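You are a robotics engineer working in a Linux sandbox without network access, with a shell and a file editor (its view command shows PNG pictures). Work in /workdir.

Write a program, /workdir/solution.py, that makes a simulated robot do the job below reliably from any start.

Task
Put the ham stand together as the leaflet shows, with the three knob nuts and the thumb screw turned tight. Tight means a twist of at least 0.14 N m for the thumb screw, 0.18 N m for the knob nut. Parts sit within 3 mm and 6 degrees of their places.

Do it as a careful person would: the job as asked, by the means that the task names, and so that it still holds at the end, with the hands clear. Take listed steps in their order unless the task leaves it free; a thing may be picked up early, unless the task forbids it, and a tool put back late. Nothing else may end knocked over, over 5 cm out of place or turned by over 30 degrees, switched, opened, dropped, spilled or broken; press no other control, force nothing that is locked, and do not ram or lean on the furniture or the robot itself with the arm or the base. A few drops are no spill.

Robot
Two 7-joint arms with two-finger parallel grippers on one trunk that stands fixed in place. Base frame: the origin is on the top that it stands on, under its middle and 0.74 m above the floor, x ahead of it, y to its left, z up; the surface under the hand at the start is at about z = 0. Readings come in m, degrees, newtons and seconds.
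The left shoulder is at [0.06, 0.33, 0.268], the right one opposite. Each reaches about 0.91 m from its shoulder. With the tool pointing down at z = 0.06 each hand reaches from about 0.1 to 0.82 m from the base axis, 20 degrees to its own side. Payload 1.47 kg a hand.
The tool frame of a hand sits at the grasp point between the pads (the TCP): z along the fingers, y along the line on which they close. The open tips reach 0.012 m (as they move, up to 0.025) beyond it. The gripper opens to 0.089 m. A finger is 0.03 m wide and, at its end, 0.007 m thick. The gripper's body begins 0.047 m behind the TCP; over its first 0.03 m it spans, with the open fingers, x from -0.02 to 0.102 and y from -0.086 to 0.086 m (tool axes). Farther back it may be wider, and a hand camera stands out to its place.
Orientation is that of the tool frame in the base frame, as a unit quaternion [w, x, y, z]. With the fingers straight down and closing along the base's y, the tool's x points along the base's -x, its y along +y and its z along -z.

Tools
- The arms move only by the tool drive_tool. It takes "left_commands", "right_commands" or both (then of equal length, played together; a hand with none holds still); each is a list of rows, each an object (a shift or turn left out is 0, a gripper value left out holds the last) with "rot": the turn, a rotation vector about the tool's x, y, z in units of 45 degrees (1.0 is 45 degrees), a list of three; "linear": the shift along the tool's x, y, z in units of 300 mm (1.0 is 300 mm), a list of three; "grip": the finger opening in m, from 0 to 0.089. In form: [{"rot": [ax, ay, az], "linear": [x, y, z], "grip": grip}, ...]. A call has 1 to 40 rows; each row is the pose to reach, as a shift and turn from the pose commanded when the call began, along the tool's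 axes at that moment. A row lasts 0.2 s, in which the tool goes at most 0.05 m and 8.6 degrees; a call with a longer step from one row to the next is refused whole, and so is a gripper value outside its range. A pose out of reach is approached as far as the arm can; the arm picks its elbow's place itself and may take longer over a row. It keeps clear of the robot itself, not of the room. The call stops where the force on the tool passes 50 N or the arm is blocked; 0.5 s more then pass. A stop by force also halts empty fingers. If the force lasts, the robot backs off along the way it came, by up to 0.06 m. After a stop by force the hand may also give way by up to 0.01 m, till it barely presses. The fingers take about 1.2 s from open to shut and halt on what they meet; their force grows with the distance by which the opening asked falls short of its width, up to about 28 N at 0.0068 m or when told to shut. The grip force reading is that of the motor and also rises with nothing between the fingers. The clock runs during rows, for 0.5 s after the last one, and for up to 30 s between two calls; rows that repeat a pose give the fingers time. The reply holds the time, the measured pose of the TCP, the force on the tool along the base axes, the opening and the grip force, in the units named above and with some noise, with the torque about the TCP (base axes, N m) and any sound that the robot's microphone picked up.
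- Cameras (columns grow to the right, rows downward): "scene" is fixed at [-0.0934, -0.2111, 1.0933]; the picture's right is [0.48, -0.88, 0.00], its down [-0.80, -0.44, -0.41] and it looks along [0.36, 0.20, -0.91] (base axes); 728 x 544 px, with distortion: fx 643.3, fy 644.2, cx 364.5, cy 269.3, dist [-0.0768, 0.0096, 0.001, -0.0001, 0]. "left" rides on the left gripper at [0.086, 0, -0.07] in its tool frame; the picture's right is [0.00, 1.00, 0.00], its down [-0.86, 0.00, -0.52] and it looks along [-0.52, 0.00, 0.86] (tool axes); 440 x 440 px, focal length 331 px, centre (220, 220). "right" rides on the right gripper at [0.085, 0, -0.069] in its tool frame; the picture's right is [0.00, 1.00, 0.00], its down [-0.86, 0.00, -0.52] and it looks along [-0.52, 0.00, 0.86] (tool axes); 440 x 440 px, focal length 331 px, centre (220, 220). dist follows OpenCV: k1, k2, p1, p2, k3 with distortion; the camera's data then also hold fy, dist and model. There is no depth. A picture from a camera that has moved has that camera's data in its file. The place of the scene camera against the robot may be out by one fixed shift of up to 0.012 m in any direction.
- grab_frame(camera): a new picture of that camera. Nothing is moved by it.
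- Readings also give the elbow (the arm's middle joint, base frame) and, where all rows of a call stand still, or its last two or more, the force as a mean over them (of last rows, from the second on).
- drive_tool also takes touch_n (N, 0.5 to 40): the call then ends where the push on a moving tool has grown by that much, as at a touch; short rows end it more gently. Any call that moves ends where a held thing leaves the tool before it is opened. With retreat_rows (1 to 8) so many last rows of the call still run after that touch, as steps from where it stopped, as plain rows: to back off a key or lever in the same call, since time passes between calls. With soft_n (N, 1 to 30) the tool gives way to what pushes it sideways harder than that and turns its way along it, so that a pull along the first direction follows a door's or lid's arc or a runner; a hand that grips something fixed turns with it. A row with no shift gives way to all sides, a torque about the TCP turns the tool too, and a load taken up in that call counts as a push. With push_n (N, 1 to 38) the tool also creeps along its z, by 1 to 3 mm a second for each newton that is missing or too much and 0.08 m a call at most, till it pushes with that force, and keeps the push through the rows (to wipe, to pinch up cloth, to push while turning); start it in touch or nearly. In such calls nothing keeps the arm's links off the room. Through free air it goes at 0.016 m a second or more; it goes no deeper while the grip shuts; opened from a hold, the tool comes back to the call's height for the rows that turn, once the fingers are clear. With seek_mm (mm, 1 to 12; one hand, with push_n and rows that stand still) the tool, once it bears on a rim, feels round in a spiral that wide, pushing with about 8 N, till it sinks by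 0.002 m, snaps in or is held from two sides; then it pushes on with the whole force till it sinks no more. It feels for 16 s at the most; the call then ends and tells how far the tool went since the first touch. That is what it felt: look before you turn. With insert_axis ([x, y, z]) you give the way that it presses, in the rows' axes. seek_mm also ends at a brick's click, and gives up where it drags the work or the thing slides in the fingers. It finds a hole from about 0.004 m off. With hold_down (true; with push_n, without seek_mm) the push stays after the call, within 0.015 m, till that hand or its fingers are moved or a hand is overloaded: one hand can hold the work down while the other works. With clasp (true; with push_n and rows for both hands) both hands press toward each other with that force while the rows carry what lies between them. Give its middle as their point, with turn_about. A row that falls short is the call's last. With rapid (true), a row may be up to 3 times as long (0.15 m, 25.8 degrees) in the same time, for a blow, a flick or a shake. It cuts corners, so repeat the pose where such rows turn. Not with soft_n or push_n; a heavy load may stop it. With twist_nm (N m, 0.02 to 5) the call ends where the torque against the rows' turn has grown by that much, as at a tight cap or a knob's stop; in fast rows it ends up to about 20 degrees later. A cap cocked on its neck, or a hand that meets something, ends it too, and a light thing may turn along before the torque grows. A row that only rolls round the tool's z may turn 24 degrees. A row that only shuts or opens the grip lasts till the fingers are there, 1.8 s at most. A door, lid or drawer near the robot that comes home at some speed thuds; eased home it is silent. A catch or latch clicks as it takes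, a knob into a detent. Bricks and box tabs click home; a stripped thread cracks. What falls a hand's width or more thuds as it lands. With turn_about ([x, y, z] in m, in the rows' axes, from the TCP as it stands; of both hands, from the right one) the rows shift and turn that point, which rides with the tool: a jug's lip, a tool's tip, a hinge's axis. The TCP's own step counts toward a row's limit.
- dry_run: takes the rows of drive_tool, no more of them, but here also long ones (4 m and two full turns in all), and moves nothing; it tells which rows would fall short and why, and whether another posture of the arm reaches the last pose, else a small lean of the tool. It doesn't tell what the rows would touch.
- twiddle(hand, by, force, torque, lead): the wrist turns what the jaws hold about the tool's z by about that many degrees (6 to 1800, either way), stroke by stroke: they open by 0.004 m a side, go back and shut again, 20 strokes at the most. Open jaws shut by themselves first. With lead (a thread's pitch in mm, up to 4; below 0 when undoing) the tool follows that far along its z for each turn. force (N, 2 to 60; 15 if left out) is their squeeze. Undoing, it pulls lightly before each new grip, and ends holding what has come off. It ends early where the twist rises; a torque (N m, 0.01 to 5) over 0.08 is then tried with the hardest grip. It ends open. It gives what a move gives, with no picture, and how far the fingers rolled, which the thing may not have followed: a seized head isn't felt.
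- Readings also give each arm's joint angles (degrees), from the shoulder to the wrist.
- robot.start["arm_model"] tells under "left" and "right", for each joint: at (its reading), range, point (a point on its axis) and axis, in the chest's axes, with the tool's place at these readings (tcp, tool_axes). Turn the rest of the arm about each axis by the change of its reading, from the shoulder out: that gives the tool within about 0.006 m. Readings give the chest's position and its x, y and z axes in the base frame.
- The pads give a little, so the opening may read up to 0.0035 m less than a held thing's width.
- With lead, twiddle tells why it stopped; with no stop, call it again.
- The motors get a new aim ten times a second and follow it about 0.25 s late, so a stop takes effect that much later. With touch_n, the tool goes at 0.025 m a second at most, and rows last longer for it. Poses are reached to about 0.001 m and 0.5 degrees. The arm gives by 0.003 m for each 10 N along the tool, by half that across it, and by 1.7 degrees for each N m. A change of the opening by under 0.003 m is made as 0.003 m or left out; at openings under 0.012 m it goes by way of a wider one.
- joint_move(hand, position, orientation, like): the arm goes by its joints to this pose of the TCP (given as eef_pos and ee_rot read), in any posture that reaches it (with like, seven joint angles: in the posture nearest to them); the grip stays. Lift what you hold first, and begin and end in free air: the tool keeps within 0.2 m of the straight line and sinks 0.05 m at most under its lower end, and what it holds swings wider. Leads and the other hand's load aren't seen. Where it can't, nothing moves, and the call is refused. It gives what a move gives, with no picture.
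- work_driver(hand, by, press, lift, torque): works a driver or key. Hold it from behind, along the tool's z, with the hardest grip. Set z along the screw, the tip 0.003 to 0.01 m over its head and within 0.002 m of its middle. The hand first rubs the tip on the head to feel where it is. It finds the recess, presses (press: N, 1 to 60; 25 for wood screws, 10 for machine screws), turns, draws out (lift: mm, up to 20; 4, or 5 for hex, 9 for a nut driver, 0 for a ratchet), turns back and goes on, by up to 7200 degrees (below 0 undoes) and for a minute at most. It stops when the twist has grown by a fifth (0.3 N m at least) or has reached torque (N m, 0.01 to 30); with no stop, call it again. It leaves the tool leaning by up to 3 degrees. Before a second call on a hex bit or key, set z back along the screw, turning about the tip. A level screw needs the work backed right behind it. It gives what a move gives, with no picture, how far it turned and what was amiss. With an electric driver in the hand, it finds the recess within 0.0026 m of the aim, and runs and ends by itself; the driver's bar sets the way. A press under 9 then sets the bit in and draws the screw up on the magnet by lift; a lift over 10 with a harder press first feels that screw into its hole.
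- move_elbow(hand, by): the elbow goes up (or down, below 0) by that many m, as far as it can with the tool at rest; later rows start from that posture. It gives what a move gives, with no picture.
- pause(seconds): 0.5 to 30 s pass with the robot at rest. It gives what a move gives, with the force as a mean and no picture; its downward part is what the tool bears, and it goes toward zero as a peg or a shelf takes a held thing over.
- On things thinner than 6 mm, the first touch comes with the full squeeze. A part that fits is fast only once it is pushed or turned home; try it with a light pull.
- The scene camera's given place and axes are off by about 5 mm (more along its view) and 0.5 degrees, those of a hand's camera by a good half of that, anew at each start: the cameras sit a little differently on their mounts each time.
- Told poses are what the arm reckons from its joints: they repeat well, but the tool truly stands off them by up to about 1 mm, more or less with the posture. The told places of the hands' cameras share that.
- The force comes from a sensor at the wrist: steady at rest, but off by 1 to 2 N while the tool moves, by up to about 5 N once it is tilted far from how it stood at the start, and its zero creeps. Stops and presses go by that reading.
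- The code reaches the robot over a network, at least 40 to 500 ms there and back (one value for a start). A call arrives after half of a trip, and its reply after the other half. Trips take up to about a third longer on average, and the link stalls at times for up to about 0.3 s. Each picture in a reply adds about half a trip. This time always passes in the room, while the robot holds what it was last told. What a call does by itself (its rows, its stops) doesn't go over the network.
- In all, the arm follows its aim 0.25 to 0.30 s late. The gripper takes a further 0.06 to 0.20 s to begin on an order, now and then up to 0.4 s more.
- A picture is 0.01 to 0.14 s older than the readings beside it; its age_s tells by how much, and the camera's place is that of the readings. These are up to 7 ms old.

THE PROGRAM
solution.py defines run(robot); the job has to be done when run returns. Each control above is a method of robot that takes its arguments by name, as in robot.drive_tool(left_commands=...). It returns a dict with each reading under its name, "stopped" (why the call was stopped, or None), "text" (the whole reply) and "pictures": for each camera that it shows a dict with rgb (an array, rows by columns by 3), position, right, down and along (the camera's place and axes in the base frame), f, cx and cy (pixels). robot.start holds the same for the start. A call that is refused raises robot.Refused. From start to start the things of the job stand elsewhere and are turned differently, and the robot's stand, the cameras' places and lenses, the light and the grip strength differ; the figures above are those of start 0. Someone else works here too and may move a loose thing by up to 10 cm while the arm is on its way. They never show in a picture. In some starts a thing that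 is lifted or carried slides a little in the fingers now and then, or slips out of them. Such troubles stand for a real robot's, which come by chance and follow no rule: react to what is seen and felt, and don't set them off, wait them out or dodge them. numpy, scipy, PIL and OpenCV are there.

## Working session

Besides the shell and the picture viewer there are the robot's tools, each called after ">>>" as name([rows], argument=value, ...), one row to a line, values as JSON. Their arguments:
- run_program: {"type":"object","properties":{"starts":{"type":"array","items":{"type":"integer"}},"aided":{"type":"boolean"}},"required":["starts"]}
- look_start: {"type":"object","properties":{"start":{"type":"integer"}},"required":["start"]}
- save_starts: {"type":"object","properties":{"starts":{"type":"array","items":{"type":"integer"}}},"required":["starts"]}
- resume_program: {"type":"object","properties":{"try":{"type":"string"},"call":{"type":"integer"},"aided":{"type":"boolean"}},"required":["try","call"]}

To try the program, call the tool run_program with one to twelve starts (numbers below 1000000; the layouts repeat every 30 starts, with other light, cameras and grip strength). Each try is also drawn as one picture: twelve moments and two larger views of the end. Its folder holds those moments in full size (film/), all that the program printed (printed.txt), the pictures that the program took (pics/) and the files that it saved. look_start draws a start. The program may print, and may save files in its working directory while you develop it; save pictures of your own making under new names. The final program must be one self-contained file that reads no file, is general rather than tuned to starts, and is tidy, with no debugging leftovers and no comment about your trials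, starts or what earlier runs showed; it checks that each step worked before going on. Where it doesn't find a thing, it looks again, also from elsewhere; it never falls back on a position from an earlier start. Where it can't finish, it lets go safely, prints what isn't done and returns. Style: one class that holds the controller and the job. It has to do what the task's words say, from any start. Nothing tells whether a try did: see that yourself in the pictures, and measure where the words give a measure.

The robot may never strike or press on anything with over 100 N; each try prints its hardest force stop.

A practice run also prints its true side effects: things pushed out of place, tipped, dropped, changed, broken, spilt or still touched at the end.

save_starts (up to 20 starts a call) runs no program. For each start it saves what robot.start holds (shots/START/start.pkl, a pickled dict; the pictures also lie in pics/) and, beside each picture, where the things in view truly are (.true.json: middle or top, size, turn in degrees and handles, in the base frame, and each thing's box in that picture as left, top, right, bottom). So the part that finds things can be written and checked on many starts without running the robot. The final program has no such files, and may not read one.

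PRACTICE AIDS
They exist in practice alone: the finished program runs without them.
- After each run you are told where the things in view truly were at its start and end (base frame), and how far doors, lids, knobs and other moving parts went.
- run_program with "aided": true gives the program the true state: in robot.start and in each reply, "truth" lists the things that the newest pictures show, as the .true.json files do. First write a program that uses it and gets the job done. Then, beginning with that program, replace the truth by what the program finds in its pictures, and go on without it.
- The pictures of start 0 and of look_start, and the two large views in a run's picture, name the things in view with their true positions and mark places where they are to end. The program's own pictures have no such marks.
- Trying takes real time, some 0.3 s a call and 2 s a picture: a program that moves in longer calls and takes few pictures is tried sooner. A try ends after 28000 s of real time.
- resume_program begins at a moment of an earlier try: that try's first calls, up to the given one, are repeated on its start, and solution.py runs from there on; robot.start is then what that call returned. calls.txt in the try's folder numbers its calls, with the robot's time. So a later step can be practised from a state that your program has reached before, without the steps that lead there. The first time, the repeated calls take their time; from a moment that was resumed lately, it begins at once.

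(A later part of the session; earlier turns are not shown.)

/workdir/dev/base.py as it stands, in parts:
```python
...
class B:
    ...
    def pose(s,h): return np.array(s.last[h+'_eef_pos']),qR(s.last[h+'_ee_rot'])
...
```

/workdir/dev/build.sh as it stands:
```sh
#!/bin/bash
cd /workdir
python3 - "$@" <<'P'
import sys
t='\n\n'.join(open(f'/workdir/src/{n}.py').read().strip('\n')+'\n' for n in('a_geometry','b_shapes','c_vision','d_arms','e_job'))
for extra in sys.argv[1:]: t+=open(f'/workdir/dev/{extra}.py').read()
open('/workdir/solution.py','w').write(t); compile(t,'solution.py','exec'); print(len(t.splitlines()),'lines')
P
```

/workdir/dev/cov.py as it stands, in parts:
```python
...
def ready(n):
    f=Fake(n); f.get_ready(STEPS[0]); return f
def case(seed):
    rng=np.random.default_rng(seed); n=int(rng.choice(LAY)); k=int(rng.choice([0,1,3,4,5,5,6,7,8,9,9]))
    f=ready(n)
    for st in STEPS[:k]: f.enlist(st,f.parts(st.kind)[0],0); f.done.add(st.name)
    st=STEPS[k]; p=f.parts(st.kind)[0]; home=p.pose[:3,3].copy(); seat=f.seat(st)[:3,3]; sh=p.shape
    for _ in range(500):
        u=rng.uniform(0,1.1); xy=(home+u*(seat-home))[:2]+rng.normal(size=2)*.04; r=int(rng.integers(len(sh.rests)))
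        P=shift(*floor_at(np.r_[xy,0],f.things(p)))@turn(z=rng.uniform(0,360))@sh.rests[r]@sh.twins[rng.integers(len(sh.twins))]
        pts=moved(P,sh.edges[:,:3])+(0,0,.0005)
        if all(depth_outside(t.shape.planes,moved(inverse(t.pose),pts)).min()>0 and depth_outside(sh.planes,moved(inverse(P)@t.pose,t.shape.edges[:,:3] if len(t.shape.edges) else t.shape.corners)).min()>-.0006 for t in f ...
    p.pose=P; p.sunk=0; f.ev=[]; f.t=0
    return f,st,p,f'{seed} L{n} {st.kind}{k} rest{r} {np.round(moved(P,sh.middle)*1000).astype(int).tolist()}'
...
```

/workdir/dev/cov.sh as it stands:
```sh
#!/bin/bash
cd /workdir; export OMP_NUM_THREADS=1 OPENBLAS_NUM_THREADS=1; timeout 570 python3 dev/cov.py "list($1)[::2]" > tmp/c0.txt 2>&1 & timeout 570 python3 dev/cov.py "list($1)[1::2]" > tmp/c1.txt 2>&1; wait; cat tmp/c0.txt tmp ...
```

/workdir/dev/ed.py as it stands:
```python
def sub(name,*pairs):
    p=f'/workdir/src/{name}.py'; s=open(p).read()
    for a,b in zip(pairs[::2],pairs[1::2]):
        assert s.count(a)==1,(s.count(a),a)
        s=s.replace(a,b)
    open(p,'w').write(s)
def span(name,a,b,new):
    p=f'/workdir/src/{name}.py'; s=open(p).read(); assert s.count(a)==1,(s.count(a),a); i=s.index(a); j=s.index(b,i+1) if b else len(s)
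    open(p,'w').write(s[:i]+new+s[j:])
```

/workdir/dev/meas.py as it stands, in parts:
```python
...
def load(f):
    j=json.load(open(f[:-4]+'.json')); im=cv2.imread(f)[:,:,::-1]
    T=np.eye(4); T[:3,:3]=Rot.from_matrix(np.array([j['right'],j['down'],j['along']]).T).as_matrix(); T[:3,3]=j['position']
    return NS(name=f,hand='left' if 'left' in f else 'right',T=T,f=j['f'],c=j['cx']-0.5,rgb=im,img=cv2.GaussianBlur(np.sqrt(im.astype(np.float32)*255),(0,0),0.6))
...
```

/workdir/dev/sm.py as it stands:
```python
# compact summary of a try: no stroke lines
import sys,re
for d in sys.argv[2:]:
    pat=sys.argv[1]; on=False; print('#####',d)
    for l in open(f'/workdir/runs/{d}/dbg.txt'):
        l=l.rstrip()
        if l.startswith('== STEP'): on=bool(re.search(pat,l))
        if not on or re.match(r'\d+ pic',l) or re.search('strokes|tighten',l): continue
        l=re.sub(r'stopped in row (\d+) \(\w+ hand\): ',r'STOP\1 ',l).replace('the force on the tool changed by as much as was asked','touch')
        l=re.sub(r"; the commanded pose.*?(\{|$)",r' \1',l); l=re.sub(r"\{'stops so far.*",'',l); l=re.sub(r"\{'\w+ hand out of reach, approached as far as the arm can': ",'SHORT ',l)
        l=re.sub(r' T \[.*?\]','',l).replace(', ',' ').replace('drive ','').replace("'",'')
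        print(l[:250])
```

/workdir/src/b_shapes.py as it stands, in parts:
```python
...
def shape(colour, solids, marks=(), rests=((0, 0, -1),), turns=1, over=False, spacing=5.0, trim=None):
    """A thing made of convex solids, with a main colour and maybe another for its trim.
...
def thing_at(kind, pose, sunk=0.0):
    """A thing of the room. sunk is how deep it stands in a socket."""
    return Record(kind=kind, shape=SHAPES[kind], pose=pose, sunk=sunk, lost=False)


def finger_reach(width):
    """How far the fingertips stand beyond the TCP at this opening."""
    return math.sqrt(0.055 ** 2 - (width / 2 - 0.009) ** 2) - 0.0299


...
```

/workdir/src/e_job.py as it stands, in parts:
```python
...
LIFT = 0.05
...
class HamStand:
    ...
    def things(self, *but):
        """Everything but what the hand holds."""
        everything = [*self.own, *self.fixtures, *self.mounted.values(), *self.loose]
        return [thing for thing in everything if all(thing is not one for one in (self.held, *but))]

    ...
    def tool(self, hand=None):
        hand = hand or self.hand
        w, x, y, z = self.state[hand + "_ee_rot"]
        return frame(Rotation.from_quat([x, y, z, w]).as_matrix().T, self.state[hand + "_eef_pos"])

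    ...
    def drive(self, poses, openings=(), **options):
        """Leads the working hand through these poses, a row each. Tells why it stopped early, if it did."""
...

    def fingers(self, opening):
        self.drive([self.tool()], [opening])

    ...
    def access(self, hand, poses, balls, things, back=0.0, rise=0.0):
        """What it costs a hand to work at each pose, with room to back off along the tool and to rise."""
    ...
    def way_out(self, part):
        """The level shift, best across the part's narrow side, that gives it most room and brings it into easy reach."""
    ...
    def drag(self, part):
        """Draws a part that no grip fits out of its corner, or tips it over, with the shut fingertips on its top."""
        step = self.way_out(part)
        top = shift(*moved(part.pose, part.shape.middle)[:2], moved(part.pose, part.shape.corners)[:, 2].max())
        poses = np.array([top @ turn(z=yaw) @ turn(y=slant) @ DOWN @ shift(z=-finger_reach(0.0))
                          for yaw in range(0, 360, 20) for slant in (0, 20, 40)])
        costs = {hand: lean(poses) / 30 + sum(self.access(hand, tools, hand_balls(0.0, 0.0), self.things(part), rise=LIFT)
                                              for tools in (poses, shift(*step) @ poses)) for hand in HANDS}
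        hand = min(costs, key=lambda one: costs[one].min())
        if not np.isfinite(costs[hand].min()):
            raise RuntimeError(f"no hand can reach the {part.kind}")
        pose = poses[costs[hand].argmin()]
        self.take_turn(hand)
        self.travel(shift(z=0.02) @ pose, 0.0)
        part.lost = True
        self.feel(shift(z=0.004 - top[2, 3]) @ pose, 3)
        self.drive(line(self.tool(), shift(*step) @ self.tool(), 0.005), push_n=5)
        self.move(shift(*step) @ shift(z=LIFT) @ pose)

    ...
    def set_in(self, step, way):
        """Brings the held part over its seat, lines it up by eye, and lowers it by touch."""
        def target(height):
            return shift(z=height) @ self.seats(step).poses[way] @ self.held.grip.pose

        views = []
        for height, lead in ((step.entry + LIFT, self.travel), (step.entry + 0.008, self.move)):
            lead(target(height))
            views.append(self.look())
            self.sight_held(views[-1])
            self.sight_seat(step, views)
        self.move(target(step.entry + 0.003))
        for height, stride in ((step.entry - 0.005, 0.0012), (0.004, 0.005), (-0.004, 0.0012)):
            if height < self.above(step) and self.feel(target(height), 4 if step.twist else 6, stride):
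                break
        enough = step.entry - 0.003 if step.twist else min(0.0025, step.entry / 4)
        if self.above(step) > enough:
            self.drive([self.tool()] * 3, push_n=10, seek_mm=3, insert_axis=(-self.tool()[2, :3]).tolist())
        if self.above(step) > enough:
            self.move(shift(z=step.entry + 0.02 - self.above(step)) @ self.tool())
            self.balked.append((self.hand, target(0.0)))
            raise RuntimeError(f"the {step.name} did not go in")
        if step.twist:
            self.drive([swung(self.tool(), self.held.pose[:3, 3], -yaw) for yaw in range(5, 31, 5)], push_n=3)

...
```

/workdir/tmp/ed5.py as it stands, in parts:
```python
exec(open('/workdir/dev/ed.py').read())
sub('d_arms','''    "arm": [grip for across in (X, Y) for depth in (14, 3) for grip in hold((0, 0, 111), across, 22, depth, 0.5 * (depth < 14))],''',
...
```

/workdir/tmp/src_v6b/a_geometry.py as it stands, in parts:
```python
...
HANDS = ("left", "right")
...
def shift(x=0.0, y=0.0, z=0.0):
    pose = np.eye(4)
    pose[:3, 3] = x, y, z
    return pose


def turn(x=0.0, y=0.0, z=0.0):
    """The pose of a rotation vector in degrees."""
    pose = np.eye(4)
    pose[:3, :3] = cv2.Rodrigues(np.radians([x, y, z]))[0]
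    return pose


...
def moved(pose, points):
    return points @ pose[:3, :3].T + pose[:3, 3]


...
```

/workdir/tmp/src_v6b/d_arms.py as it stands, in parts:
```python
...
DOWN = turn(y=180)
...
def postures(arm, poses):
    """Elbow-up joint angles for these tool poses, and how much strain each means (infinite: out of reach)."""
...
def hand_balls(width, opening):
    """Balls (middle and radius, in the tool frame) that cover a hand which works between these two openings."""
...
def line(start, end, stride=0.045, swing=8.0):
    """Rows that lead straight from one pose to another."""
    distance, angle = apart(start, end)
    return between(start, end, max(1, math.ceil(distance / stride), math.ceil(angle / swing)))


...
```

View /workdir/tmp/a.png

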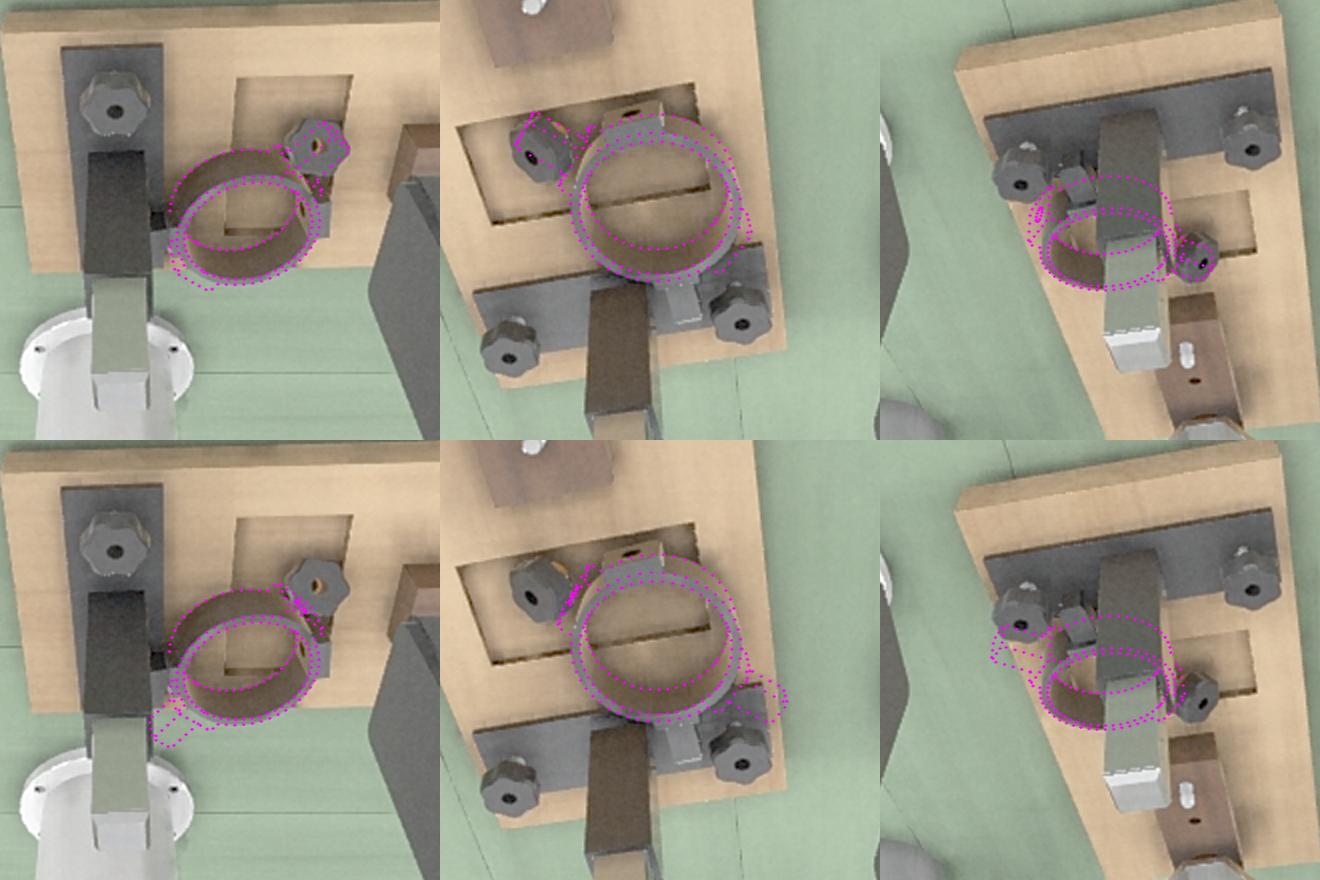

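```bash
cd /workdir; export OMP_NUM_THREADS=1 OPENBLAS_NUM_THREADS=1; python3 - <<'E'
s=open('/workdir/dev/cov.py').read()
s=s.replace("r=int(rng.integers(len(sh.rests)))\n","""r=int(rng.integers(len(sh.rests)))
        if seed>=1000:
            a=min(f.arms.values(),key=lambda a:math.dist(a.shoulder[:2],home[:2])); b=rng.uniform(-100,100); xy=a.shoulder[:2]+rng.uniform(.09,.24)*np.array([math.cos(math.radians(b)),math.sin(math.radians(b))])
""")
open('/workdir/dev/cov.py','w').write(s)
E
bash dev/cov.sh "range(1000,1080)" "BAD|DRAG|IK"
```

```text
80
BAD False 1030 L10 block3 rest1 [148, -408, 25] cpu6 DRAGblock DRAGblock DRAGblock DRAGblock DRAGblock DRAGblock DRAGblock DRAGblock DRAGblock DRAGblock DRAGblock DRAGblock DRAGblock ['3ng',
BAD False 1005 L12 column0 rest2 [49, 444, 38] cpu8 DRAGcolumn FINDcolumn DRAGcolumn FINDcolumn DRAGcolumn FINDcolumn DRAGcolumn ['12ng']
BAD False 1032 L12 dish9 rest2 [58, 168, 55] cpu6 DRAGdish FINDdish DRAGdish FINDdish DRAGdish FINDdish DRAGdish ['12ng']
BAD False 1069 L15 dish9 rest1 [37, -470, 12] cpu6 DRAGdish DRAGdish DRAGdish DRAGdish DRAGdish DRAGdish DRAGdish DRAGdish DRAGdish DRAGdish DRAGdish DRAGdish DRAGdish ['3ng', '13xno hand ca
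BAD False 1031 L27 hoop7 rest0 [108, 206, 11] cpu11 DRAGhoop FINDhoop DRAGhoop FINDhoop DRAGhoop FINDhoop DRAGhoop ['12ng']
BAD False 1049 L28 block3 rest1 [218, 344, 25] cpu7 DRAGblock DRAGblock DRAGblock DRAGblock DRAGblock DRAGblock DRAGblock DRAGblock DRAGblock DRAGblock DRAGblock DRAGblock DRAGblock ['3ng', 
BAD False 1003 L7 block3 rest1 [160, 429, 25] cpu7 DRAGblock DRAGblock DRAGblock DRAGblock DRAGblock DRAGblock DRAGblock DRAGblock DRAGblock DRAGblock DRAGblock DRAGblock DRAGblock ['3ng', '
OK  1064 L25 block3 rest1 [191, -203, 25] cpu7 DRAGblock FINDblock DRAGblock FINDblock DRAGblock FINDblock blo:l0>0 ['9ng']
```

```bash
cd /workdir; export OMP_NUM_THREADS=1 OPENBLAS_NUM_THREADS=1; grep -h -B6 -m1 "no hand can reach" runs/022_*/dbg.txt | cut -c1-160; cat > /tmp/t.py <<'E'
exec(open('/workdir/dev/cov.py').read().split("\nif __name__")[0])
def why(f,part):
    step=f.way_out(part); top=shift(*moved(part.pose,part.shape.middle)[:2],moved(part.pose,part.shape.corners)[:,2].max()); f.margin=-.004
    print(' step',np.round(step*1000))
    for slant in(0,20,40,55,70):
        poses=np.array([top@turn(z=yaw)@turn(y=slant)@DOWN@turn(z=r)@shift(z=-finger_reach(0.0)) for yaw in range(0,360,20) for r in(0,90,180,270)])
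        for h in HANDS:
            a=postures(f.arms[h],poses)[1]; b=[f.access(h,t,hand_balls(0.,0.),f.things(part),rise=LIFT) for t in(poses,shift(*step)@poses)]
            print('  ',slant,h,np.isfinite(a).sum(),np.isfinite(b[0]).sum(),np.isfinite(b[0]+b[1]).reshape(-1,4).sum(0),end=' |')
        print()
for seed in(1030,1049,1003,1069):
    f,st,p,tag=case(seed); print(tag); why(f,p)
for n,i in(('022_start158',78),):
    import glob
    V,F=pickle.load(open(f'/workdir/runs/{n}/fits.pkl','rb')); r=F[i]; f=ready(8)
    f.fixtures=[thing_at(k,P) for k,P in r['others'][3:] if k!='board']; f.loose=[]; p=thing_at('arm',r['pose']); f.loose=[p]; f.mounted={'board':[thing_at(k,P) for k,P in r['others'] if k=='board'][0]}
    print(n,[(t.kind,np.round(t.pose[:3,3]*1000).tolist()) for t in f.things()[3:]]); why(f,p)
E
python3 /tmp/t.py
```

```text
385 pic left
386 878s drive travel<vantage l 15  [334.1, 383.7, 280.6] y10.0 F [-0.1, -0.2, 0.0] T [0.06, -0.02, -0.01] w 0.0883 0.0 j [-41, 10, 142]  
387 882s drive travel<vantage l 15  [259.5, 529.3, 231.5] y100.0 F [-0.4, 0.2, 0.1] T [0.0, -0.06, 0.0] w 0.0883 0.2 j [-39, 10, 150]  
388 pic left
   found True [195.0, 409.0, 11.0] err [0.7, -0.5, 0.0] yaw11 tilt 90/90
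-- DRAG arm [195.0, 409.0, 11.0] by [-27.0, -65.0, 0.0]
!! TROUBLE no hand can reach the arm
--
520 pic left
521 1162s drive travel<vantage l 16  [305.3, 463.6, 321.5] y20.0 F [0.2, 0.1, -0.8] T [-0.02, 0.04, 0.0] w 0.0887 0.1 j [-40, 6, 136]  
522 1165s drive travel<vantage l 16  [313.5, 312.1, 233.4] y-80.2 F [0.3, 0.0, -0.6] T [0.0, 0.04, 0.0] w 0.0887 0.1 j [-46, 5, 153]  
523 pic left
   found True [204.0, 400.0, 11.0] 
-- DRAG arm [204.0, 400.0, 11.0] by [-49.0, 49.0, 0.0]
!! TROUBLE no hand can reach the arm
1030 L10 block3 rest1 [148, -408, 25]
 step [27. 65.  0.]
   0 left 0 0 [0 0 0 0] |   0 right 0 0 [0 0 0 0] |
   20 left 25 0 [0 0 0 0] |   20 right 9 0 [0 0 0 0] |
   40 left 18 0 [0 0 0 0] |   40 right 27 27 [0 7 6 7] |
   55 left 24 0 [0 0 0 0] |   55 right 39 29 [0 8 6 9] |
   70 left 24 4 [0 2 0 2] |   70 right 45 19 [0 4 0 3] |
1049 L28 block3 rest1 [218, 344, 25]
 step [ -0. -70.   0.]
   0 left 0 0 [0 0 0 0] |   0 right 64 0 [0 0 0 0] |
   20 left 24 16 [0 5 5 4] |   20 right 34 3 [0 0 3 0] |
   40 left 36 32 [0 6 7 5] |   40 right 23 6 [0 2 3 0] |
   55 left 36 23 [0 7 0 6] |   55 right 32 12 [2 2 0 1] |
   70 left 45 19 [0 6 0 6] |   70 right 27 6 [1 1 0 0] |
1003 L7 block3 rest1 [160, 429, 25]
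 step [ 49. -49.   0.]
   0 left 0 0 [0 0 0 0] |   0 right 0 0 [0 0 0 0] |
   20 left 20 2 [0 1 0 1] |   20 right 19 0 [0 0 0 0] |
   40 left 32 24 [0 7 5 6] |   40 right 19 0 [0 0 0 0] |
   55 left 36 19 [0 3 4 1] |   55 right 23 3 [0 0 0 0] |
   70 left 45 11 [0 3 0 2] |   70 right 24 0 [0 0 0 0] |
1069 L15 dish9 rest1 [37, -470, 12]
 step [ -0. -70.   0.]
   0 left 0 0 [0 0 0 0] |   0 right 0 0 [0 0 0 0] |
   20 left 6 0 [0 0 0 0] |   20 right 15 9 [0 3 3 3] |
   40 left 16 0 [0 0 0 0] |   40 right 35 24 [0 8 8 8] |
   55 left 14 0 [0 0 0 0] |   55 right 36 20 [ 0 10  0 10] |
   70 left 16 0 [0 0 0 0] |   70 right 39 21 [ 0 10  0 11] |
022_start158 [('leaflet', [634.0, 156.0, 1.0]), ('tray', [320.0, -335.0, 0.0]), ('rack', [305.0, 425.0, 0.0]), ('column', [295.0, 184.0, 26.0]), ('nut', [355.0, 185.0, 40.0]), ('block', [295.0, -40.0, 26.0]), ('nut', [295.0, 9.0, 54.0]), ('hoop', [340.0, 424.0, 4.0]), ('dish', [454.0, -251.0, 0.0]), ('screw', [223.0, -367.0, 3.0]), ('board', [295.0, 50.0, 0.0]), ('arm', [183.0, 471.0, 11.0])]
 step [-27. -65.   0.]
   0 left 0 0 [0 0 0 0] |   0 right 0 0 [0 0 0 0] |
   20 left 20 10 [0 0 0 0] |   20 right 25 0 [0 0 0 0] |
   40 left 30 21 [0 3 2 3] |   40 right 18 4 [0 0 0 0] |
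   55 left 36 9 [0 2 0 2] |   55 right 24 4 [0 1 0 0] |
   70 left 48 0 [0 0 0 0] |   70 right 24 0 [0 0 0 0] |
```

```bash
cd /workdir; export OMP_NUM_THREADS=1 OPENBLAS_NUM_THREADS=1; cat > /tmp/e.py <<'E'
exec(open('/workdir/dev/ed.py').read())
sub('e_job','''top @ turn(z=yaw) @ turn(y=slant) @ DOWN @ shift(z=-finger_reach(0.0))
                          for yaw in range(0, 360, 20) for slant in (0, 20, 40)])''','''top @ turn(z=yaw) @ turn(y=slant) @ DOWN @ turn(z=roll) @ shift(z=-finger_reach(0.0))
                          for yaw in range(0, 360, 20) for slant in (0, 20, 35, 50) for roll in range(0, 360, 90)])''',
'''        self.drive(line(self.tool(), shift(*step) @ self.tool(), 0.005), push_n=5)''','''        self.press(line(self.tool(), shift(*step) @ self.tool(), 0.005), 5)''',
'''            self.drive([self.tool()] * 3, push_n=10, seek_mm=3, insert_axis=(-self.tool()[2, :3]).tolist())''','''            self.press([self.tool()] * 3, 10, seek_mm=3)''',
'''    def fingers(self, opening):''','''    def press(self, poses, force, **options):
        """Leads the hand through these poses while it presses straight down."""
        self.drive(poses, push_n=force, insert_axis=(-self.tool()[2, :3]).tolist(), **options)

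    def fingers(self, opening):''')
E
python3 /tmp/e.py; python3 dev/sm.py "third" 022_start150 | cut -c1-190 | sed -n 20,75p; grep -B14 -A3 "not seen in the fingers" runs/022_start151/dbg.txt | cut -c1-200
```

```text
272 650s fingers<grasp r 1  [41.5 175.7 29.1] y-6.9 F [-0.24 0.01 1.61] w 0.0302 25.3 j [27 6 119]
273 652s move<pick r 5  [41.3 175.3 77.8] y-7.0 F [-0.1 0.4 -0.4] w 0.0302 25.9 j [21 6 119]
274 656s travel<put_down r 11  [298.4 252.2 164.9] y-0.9 F [-0.2 0.5 -1.2] w 0.0302 26.4 j [32 -9 85]
275 659s travel<put_down r 10  [499.3 319.4 76.2] y3.2 F [0.0 0.7 -1.1] w 0.0302 26.0 j [72 -29 53]
276 660s joint travel<put_down r 0  [499.9 320.0 77.9] y3.5 F [0.2 0.6 -1.0] w 0.0302 25.7 j [69 -1 51]
   fit 68 nut held 0.78/0.79 L423 [-0.0 0.0 -0.4] 0.0d err [-0.4 0.7 0.7] yaw-1 tilt 90/90
278 663s move<put_down r 3  [500.5 320.5 32.0] y2.6 F [0.0 1.2 -0.6] w 0.0302 25.6 j [75 -2 46]
279 666s feel<put_down r 12 {touch_n: 2.5} [500.7 321.0 27.3] y2.6 F [0.2 1.1 0.1] w 0.0302 25.6 j [76 -3 45] STOP9 touch 
280 667s fingers<release r 1  [500.7 321.0 27.2] y2.6 F [-0.02 1.01 -0.16] w 0.0425 0.1 j [76 -3 45]
281 669s move<release r 5  [430.7 321.5 67.3] y3.0 F [0.0 0.8 -0.5] w 0.0425 0.2 j [64 -2 61]
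== STEP third knob nut after call 281
-- DRAG nut [520.0 321.0 15.0] by [-0.0 -70.0 0.0]
282 674s travel<park r 17  [672.9 -101.0 355.7] y-16.5 F [0.3 1.0 -0.4] w 0.0425 0.0 j [19 -13 88]
283 679s travel<park r 17  [550.4 -699.5 348.0] y-62.4 F [0.1 0.7 -0.1] w 0.0425 0.0 j [20 -31 84]
284 681s joint travel<park r 0  [551.5 -701.1 346.4] y-62.2 F [0.2 0.9 -0.2] w 0.0425 0.2 j [18 -2 83]
285 685s travel<park r 17  [45.6 -907.5 343.6] y-105.9 F [-0.1 0.3 -0.1] w 0.0425 0.1 j [18 -26 80]
286 687s joint travel<park r 0  [45.4 -908.7 343.9] y-106.3 F [-0.2 0.7 -0.4] w 0.0425 0.1 j [17 -3 79]
287 691s travel<park r 17  [-361.7 -684.2 349.3] y-139.8 F [-0.4 0.6 -0.2] w 0.0425 0.1 j [17 -24 77]
288 697s travel l 17  [247.7 832.0 205.4] y120.0 F [-0.2 0.2 0.1] w 0.0 23.0 j [15 21 104]
289 702s travel l 17  [520.0 320.4 72.2] y100.0 F [0.2 0.1 0.2] w 0.0 22.5 j [17 44 130]
290 704s feel l 10 {touch_n: 3} [520.5 320.3 54.9] y99.8 F [0.3 0.1 0.4] w 0.0 22.6 j [20 42 130] STOP6 touch 
291 708s  l 15 {push_n: 5} [520.5 251.1 46.6] y100.0 F [0.3 -0.1 0.7] w 0.0 22.0 j [22 40 128]
292 709s move l 3  [520.6 250.8 104.7] y99.9 F [-0.3 0.0 0.1] w 0.0 23.5 j [14 46 127]
-- find 69 nut [511.0 321.0 15.0]
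293 713s travel<vantage l 14  [533.6 221.1 182.1] y17.2 F [0.2 0.4 0.2] w 0.0889 0.1 j [11 58 117]
294 716s joint travel<vantage l 0  [534.3 221.8 182.6] y17.2 F [0.1 -0.3 0.3] w 0.0889 0.1 j [6 1 118]
295 720s travel<vantage l 14  [544.0 186.0 208.5] y-79.9 F [0.1 -0.1 0.3] w 0.0889 0.0 j [8 8 111]
297 724s travel<vantage l 12  [562.3 327.6 209.1] y4.1 F [-0.2 -0.1 0.6] w 0.0889 0.1 j [7 -4 112]
298 727s travel<vantage l 11  [544.9 456.5 208.8] y79.7 F [-0.1 -0.4 0.4] w 0.0889 0.1 j [7 -14 112]
300 731s travel<vantage l 12  [657.9 319.7 208.7] y0.1 F [-0.1 0.2 0.5] w 0.0889 0.0 j [26 0 86]
   found True [521.0 296.0 15.0] err [-0.0 -0.6 -1.1] yaw-2 tilt 89/90
-- DRAGGED nut [1.0 -24.0 -0.0] of [-0.0 -70.0 0.0]
-- grasp nut left lean 29 > 60 w 0.031
302 740s travel<grasp l 5  [573.2 303.2 106.5] y-1.3 F [0.1 -0.3 0.4] w 0.0472 0.1 j [39 2 80]
   fit 70 nut  0.83/0.84 L346 [-0.6 0.1 0.1] 0.1d err [-0.6 -0.5 -1.0] yaw-2 tilt 89/90
304 742s move<grasp l 3  [550.9 300.2 66.9] y-1.5 F [0.2 -0.2 0.3] w 0.0472 0.1 j [38 2 89]
   fit 71 nut  0.85/0.89 L437 [0.2 -0.0 0.2] 0.0d err [-0.3 -0.5 -0.8] yaw-2 tilt 89/90
306 744s move<grasp l 2  [552.3 299.3 68.1] y-1.7 F [-0.1 -0.4 0.6] w 0.0472 0.2 j [39 2 88]
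307 747s feel<grasp l 9 {touch_n: 6} [534.5 297.8 37.0] y-1.5 F [0.7 -0.2 0.1] w 0.0472 0.1 j [38 2 95]
308 749s fingers<grasp l 1  [534.5 297.9 37.0] y-1.5 F [0.46 -0.09 0.31] w 0.0302 25.9 j [38 2 95]
309 751s move<pick l 5  [535.5 298.3 86.8] y-1.5 F [0.3 -0.5 0.4] w 0.0302 25.5 j [34 2 93]
310 756s set_in l 18  [405.1 98.7 231.8] y-88.6 F [0.4 -0.3 1.1] w 0.0346 0.0 j [17 24 103]  {heard: thud}
311 757s fingers<set_in l 1  [405.6 99.2 231.5] y-88.6 F [0.34 -0.47 0.59] w 0.0205 0.0 j [17 24 103]
-- DROP nut way 16/29
!! TROUBLE slipped (on purpose)
== STEP third knob nut after call 311
-- find 72 nut [385.0 98.0 207.0]
312 761s travel<vantage l 11  [470.5 96.2 259.2] y-49.0 F [-0.4 -0.4 0.2] w 0.0889 0.0 j [14 18 94]
313 764s travel<vantage l 11  [525.8 92.4 209.0] y0.2 F [-0.2 -0.3 0.0] w 0.0889 0.0 j [11 14 106]
315 769s travel<vantage l 19  [283.5 4.5 208.5] y-140.1 F [-0.3 -0.2 -0.1] w 0.0889 0.0 j [-14 24 134]
317 775s travel<vantage l 19  [346.3 118.0 282.7] y-16.2 F [-0.2 0.0 0.7] w 0.0889 0.1 j [-27 26 131]
318 777s joint travel<vantage l 0  [346.7 118.9 282.2] y-16.3 F [-0.2 0.0 0.4] w 0.0889 0.0 j [-24 1 131]
319 782s travel<vantage l 18  [364.4 226.8 209.3] y100.2 F [-0.2 0.0 0.1] w 0.0889 0.1 j [-29 10 147]
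321 793s travel<vantage l 19  [265.3 117.1 286.5] y-40.0 F [0.0 -0.6 0.5] w 0.0889 0.0 j [-36 0 140]
322 798s travel<vantage l 19  [132.0 92.4 358.9] y180.0 F [0.1 -0.4 0.0] w 0.0889 0.1 j [-45 -10 132]
324 803s travel<vantage l 17  [343.7 120.3 377.0] y-56.1 F [-0.2 0.1 0.0] w 0.0889 0.0 j [-24 -12 115]
413 1049s drive feel<grasp r 9 {'touch_n': 6} [242.9, -584.8, 70.0] y-113.2 F [-1.8, -1.4, -1.4] T [0.3, -0.25, -0.11] w 0.0279 0.1 j [14, -1, 132]  
414 1051s drive fingers<grasp r 1  [242.7, -586.3, 71.5] y-113.1 F [-2.04, -1.98, 0.94] T [0.29, -0.31, -0.15] w 0.012 27.5 j [14, -1, 132]  
415 1053s drive move<pick r 5  [242.4, -585.7, 120.8] y-113.2 F [-1.6, -1.0, -3.1] T [0.25, -0.22, -0.11] w 0.012 27.8 j [8, -2, 131]  
416 1057s drive travel<put_down r 16  [420.3, -419.1, 119.3] y6.8 F [-1.0, -1.2, -4.5] T [0.41, -0.05, -0.11] w 0.012 28.1 j [13, 25, 127]  
417 1059s joint travel<put_down r 0  [420.0, -420.1, 119.7] y6.9 F [-0.9, -1.3, -4.5] T [0.43, -0.04, -0.1] w 0.012 28.1 j [12, 0, 127]  
418 1063s drive travel<put_down r 16  [450.5, -165.5, 88.3] y119.9 F [-0.4, -1.1, -6.1] T [0.47, 0.17, -0.09] w 0.012 27.7 j [20, 24, 124]  
419 pic right
   fit 91 cradle held 0.33/0.30 L1034 NONE
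420 1068s drive travel<put_down r 16  [421.0, -420.7, 118.8] y6.8 F [-0.6, -1.7, -4.5] T [0.46, -0.04, -0.08] w 0.012 27.8 j [12, -1, 126]  
421 1072s drive travel<put_down r 16  [242.0, -586.1, 121.4] y-113.1 F [-1.6, -1.0, -2.8] T [0.18, -0.2, -0.12] w 0.012 27.5 j [8, -27, 131]  
422 1074s joint travel<put_down r 0  [243.1, -586.9, 121.6] y-112.9 F [-2.0, -1.4, -2.5] T [0.2, -0.25, -0.16] w 0.012 27.9 j [8, -2, 131]  
423 1077s drive feel<put_down r 12 {'touch_n': 3} [242.5, -585.9, 71.4] y-113.4 F [-1.8, -1.1, -2.8] T [0.2, -0.22, -0.12] w 0.012 27.6 j [14, -3, 132] stopped in row 12 (right hand): the force on the
424 1079s drive fingers<release r 1  [242.2, -586.3, 72.5] y-113.4 F [-1.95, -1.51, -0.9] T [0.25, -0.25, -0.12] w 0.0239 0.1 j [14, -3, 132]  
425 1081s drive move<release r 6  [219.8, -638.4, 128.0] y-113.4 F [-2.0, -1.2, -1.6] T [0.3, -0.27, -0.14] w 0.0239 0.1 j [15, -6, 120]  
!! TROUBLE the cradle is not seen in the fingers
== STEP swivel cradle after call 425
-- find 92 cradle [249.0, -571.0, 61.0]
426 1084s drive travel<vantage r 10  [327.3, -704.2, 231.1] y-59.7 F [-0.3, -0.2, -0.5] T [0.04, -0.05, 0.0] w 0.0887 0.0 j [-2, 4, 118]  
```

```bash
cd /workdir; grep -B9 "did not get hold" runs/022_start150/dbg.txt | sed 's/ T \[[^]]*\]//' | cut -c1-200 | head -50; grep -c "did not get hold" runs/0[12]*/dbg.txt | grep -v ":0"
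```

```text
330 828s drive travel<grasp l 19  [370.6, 308.0, 90.3] y-12.5 F [0.1, -0.2, 0.8] w 0.0468 0.1 j [-5, -12, 153]  
331 pic left
   fit 73 nut  0.70/0.75 L354 [-0.9, -1.4, 0.0] 2.1d err [0.4, -1.5, -0.7] yaw1 tilt 90/90
332 830s drive move<grasp l 3  [378.9, 336.9, 58.8] y-10.3 F [0.0, -0.2, 0.8] w 0.0468 0.0 j [2, -15, 152]  
333 pic left
   fit 74 nut  0.61/0.64 L458 [0.6, -0.7, 0.0] 0.1d err [1.1, -2.2, -0.6] yaw1 tilt 90/90
334 832s drive move<grasp l 2  [379.4, 335.9, 59.1] y-10.2 F [0.1, 0.3, 1.0] w 0.0468 0.0 j [2, -15, 153]  
335 835s drive feel<grasp l 9 {'touch_n': 6} [382.9, 356.0, 37.2] y-10.1 F [-0.1, 0.2, 1.5] w 0.0468 0.1 j [6, -17, 153] stopped in row 9 (left hand): the force on the tool changed by as much as was a
336 837s drive move<grasp l 4  [371.3, 307.6, 91.5] y-12.4 F [0.0, -0.1, 1.1] w 0.0468 0.0 j [-4, -11, 153]  
!! TROUBLE the fingers did not get hold of the nut
--
346 870s drive travel<grasp l 14  [377.4, 307.0, 91.2] y172.8 F [0.0, -0.2, 1.3] w 0.0468 0.1 j [-1, 0, 149]  
347 pic left
   fit 76 nut  0.69/0.70 L353 [0.3, -0.5, 0.0] 3.4d err [1.0, -1.5, -0.7] yaw0 tilt 90/90
348 872s drive move<grasp l 3  [379.0, 337.0, 59.4] y169.1 F [-0.3, -0.1, 1.3] w 0.0472 0.1 j [2, -3, 153]  
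349 pic left
   fit 77 nut  0.66/0.72 L447 [1.6, 2.2, -1.4] 5.3d err [2.7, 0.7, -2.1] yaw-1 tilt 91/90
350 874s drive move<grasp l 2  [379.9, 334.4, 53.3] y168.2 F [-0.2, -0.1, 1.1] w 0.0472 0.0 j [6, -1, 151]  
351 877s drive feel<grasp l 9 {'touch_n': 6} [382.7, 353.3, 38.6] y168.4 F [-0.3, 0.2, 2.1] w 0.0468 0.0 j [9, -3, 151] stopped in row 7 (left hand): the force on the tool changed by as much as was as
352 879s drive move<grasp l 4  [376.9, 305.1, 91.5] y172.6 F [-0.1, 0.0, 0.9] w 0.0472 0.2 j [-1, 1, 149]  
!! TROUBLE the fingers did not get hold of the nut
--
370 942s drive travel<grasp r 15  [426.8, 318.1, 92.8] y7.3 F [-0.5, 0.0, -0.7] w 0.0464 0.1 j [58, 16, 63]  
371 pic right
   fit 79 nut  0.62/0.77 L350 [-0.2, 0.7, -0.4] 9.0d err [0.8, 0.3, 0.0] yaw-1 tilt 90/90
372 944s drive move<grasp r 3  [407.9, 336.9, 52.5] y9.9 F [-1.0, 0.3, -0.5] w 0.0464 0.1 j [62, 21, 68]  
373 pic right
   fit 80 nut  0.85/0.86 L419 [-0.0, -0.9, -0.2] 0.9d err [0.8, -0.6, -0.1] yaw0 tilt 90/90
374 946s drive move<grasp r 2  [409.2, 337.5, 52.6] y10.9 F [-0.6, 0.3, -0.5] w 0.0464 0.0 j [62, 21, 67]  
375 949s drive feel<grasp r 8 {'touch_n': 6} [401.0, 353.9, 40.1] y10.9 F [-0.3, 0.1, 0.9] w 0.0464 0.0 j [66, 21, 63] stopped in row 7 (right hand): the force on the tool changed by as much as was as
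376 951s drive move<grasp r 4  [424.3, 315.4, 90.0] y7.3 F [-0.4, 0.3, -0.7] w 0.0464 0.1 j [58, 14, 64]  
!! TROUBLE the fingers did not get hold of the nut
runs/022_start150/dbg.txt:3
runs/022_start157/dbg.txt:1
runs/022_start158/dbg.txt:1
runs/022_start162/dbg.txt:5
```

```bash
cd /workdir; export OMP_NUM_THREADS=1 OPENBLAS_NUM_THREADS=1; bash dev/cov.sh "[1030,1005,1032,1069,1031,1049,1003,1064]" "." ; bash dev/cov.sh "range(120)" "BAD|IK|xno hand|free way"; cat dev/sv.py | head -30
```

```text
8
BAD False 1030 L10 block3 rest1 [148, -408, 25] cpu6 DRAGblock FINDblock DRAGblock FINDblock DRAGblock FINDblock DRAGblock ['12ng']
BAD False 1005 L12 column0 rest2 [49, 444, 38] cpu10 DRAGcolumn FINDcolumn DRAGcolumn FINDcolumn DRAGcolumn FINDcolumn DRAGcolumn ['12ng']
BAD False 1032 L12 dish9 rest2 [58, 168, 55] cpu7 DRAGdish FINDdish DRAGdish FINDdish DRAGdish FINDdish DRAGdish ['12ng']
BAD False 1031 L27 hoop7 rest0 [108, 206, 11] cpu9 DRAGhoop FINDhoop DRAGhoop FINDhoop DRAGhoop FINDhoop DRAGhoop ['12ng']
OK  1003 L7 block3 rest1 [160, 429, 25] cpu4 DRAGblock FINDblock blo:l30>30 ['3ng']
OK  1049 L28 block3 rest1 [218, 344, 25] cpu3 DRAGblock FINDblock blo:r15>15 ['3ng']
OK  1064 L25 block3 rest1 [191, -203, 25] cpu8 DRAGblock FINDblock DRAGblock FINDblock DRAGblock FINDblock blo:l0>0 ['9ng']
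OK  1069 L15 dish9 rest1 [37, -470, 12] cpu5 DRAGdish FINDdish dis:r30w56>table90 dis:r60w2>30 ['5ng']
120
# survey regression
exec(open('/workdir/dev/data.py').read()); src('a_geometry','b_shapes','c_vision','d_arms','e_job')
_s=searched; LOG=[]
def searched(kind,*a,**k):
    r=_s(kind,*a,**k); LOG.append((kind,r and r.pose,[(f.support,f.share,f.length,moved(f.pose,f.shape.middle)) for f in getattr(searched,'fits',[])])); return r
for j in eval(sys.argv[1]):
    d=SURVEYS[j]; n=int(d.split('start')[1]); V,cams,T=views_of(d); t0=time.time(); LOG.clear()
    job=HamStand(Record(start=pickle.load(open(f'/workdir/shots/{n%30}/start.pkl','rb')))); job.cameras=cams
    for c in cams.values(): c.error=EYE
    for v in V: v.colours=None
    ok=job.take_stock(V); bad=[]; worst=0
    for t in job.things()[3:]:
        TT=[x for x in T if KIND.get(x['name'])==t.kind]
        if not TT or t.kind=='leaflet': continue
        c=moved(t.pose,t.shape.middle); x=min(TT,key=lambda x:math.dist(x['centre'],c)); e=1000*math.dist(x['centre'],c); tl=math.degrees(math.acos(np.clip(t.pose[2,2],-1,1))); m=360/t.shape.turns
        dy=(heading(t.pose)-x['yaw']+m/2)%m-m/2 if tl<1 else 0; worst=max(worst,e)
        if e>3.5 or abs(tl-x['tilt'])>5 or abs(dy)>4+6*(t.kind in('nut','screw')): bad.append(f"{t.kind} e{e:.0f} tilt{tl:.0f}/{x['tilt']} yaw{dy:.0f}")
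    print(n%30,ok,'%.0fs'%(time.time()-t0),'%.1f'%worst,len(job.loose),*bad,flush=True)
    pickle.dump((LOG,T),open(f'/workdir/tmp/svlog{j}.pkl','wb'))
```

```bash
cd /workdir; export OMP_NUM_THREADS=1 OPENBLAS_NUM_THREADS=1; python3 dev/sv.py "range(0,len(SURVEYS),2)" > tmp/o0.txt 2>&1 & python3 dev/sv.py "range(1,len(SURVEYS),2)" > tmp/o1.txt 2>&1; wait; cat tmp/o0.txt tmp/o1.txt | sort -n
```

```text
0 True 11s 2.3 10
1 True 10s 2.8 10
2 True 10s 1.6 10
3 True 10s 1.6 10
4 True 11s 1.2 10
5 True 11s 1.6 10
6 True 11s 1.8 10
7 True 10s 1.5 10
8 True 12s 1.5 10
10 True 12s 1.8 10
11 True 11s 1.7 10
12 True 13s 1.5 10
13 True 11s 1.1 10
14 True 12s 1.3 10
15 True 11s 1.4 10
16 True 10s 1.6 10
18 True 10s 2.1 10
20 True 10s 1.8 10
22 True 11s 1.4 10
23 True 11s 1.2 10
24 True 11s 2.4 10
25 True 11s 0.9 10
26 True 10s 1.0 10
27 True 11s 1.6 10
28 True 10s 1.7 10
28 True 10s 4.5 10 arm e5 tilt0/0 yaw-0
29 True 10s 1.6 10
```

```bash
cd /workdir; cp -r src tmp/src_v7; bash dev/build.sh debug
```

```text
1837 lines
```

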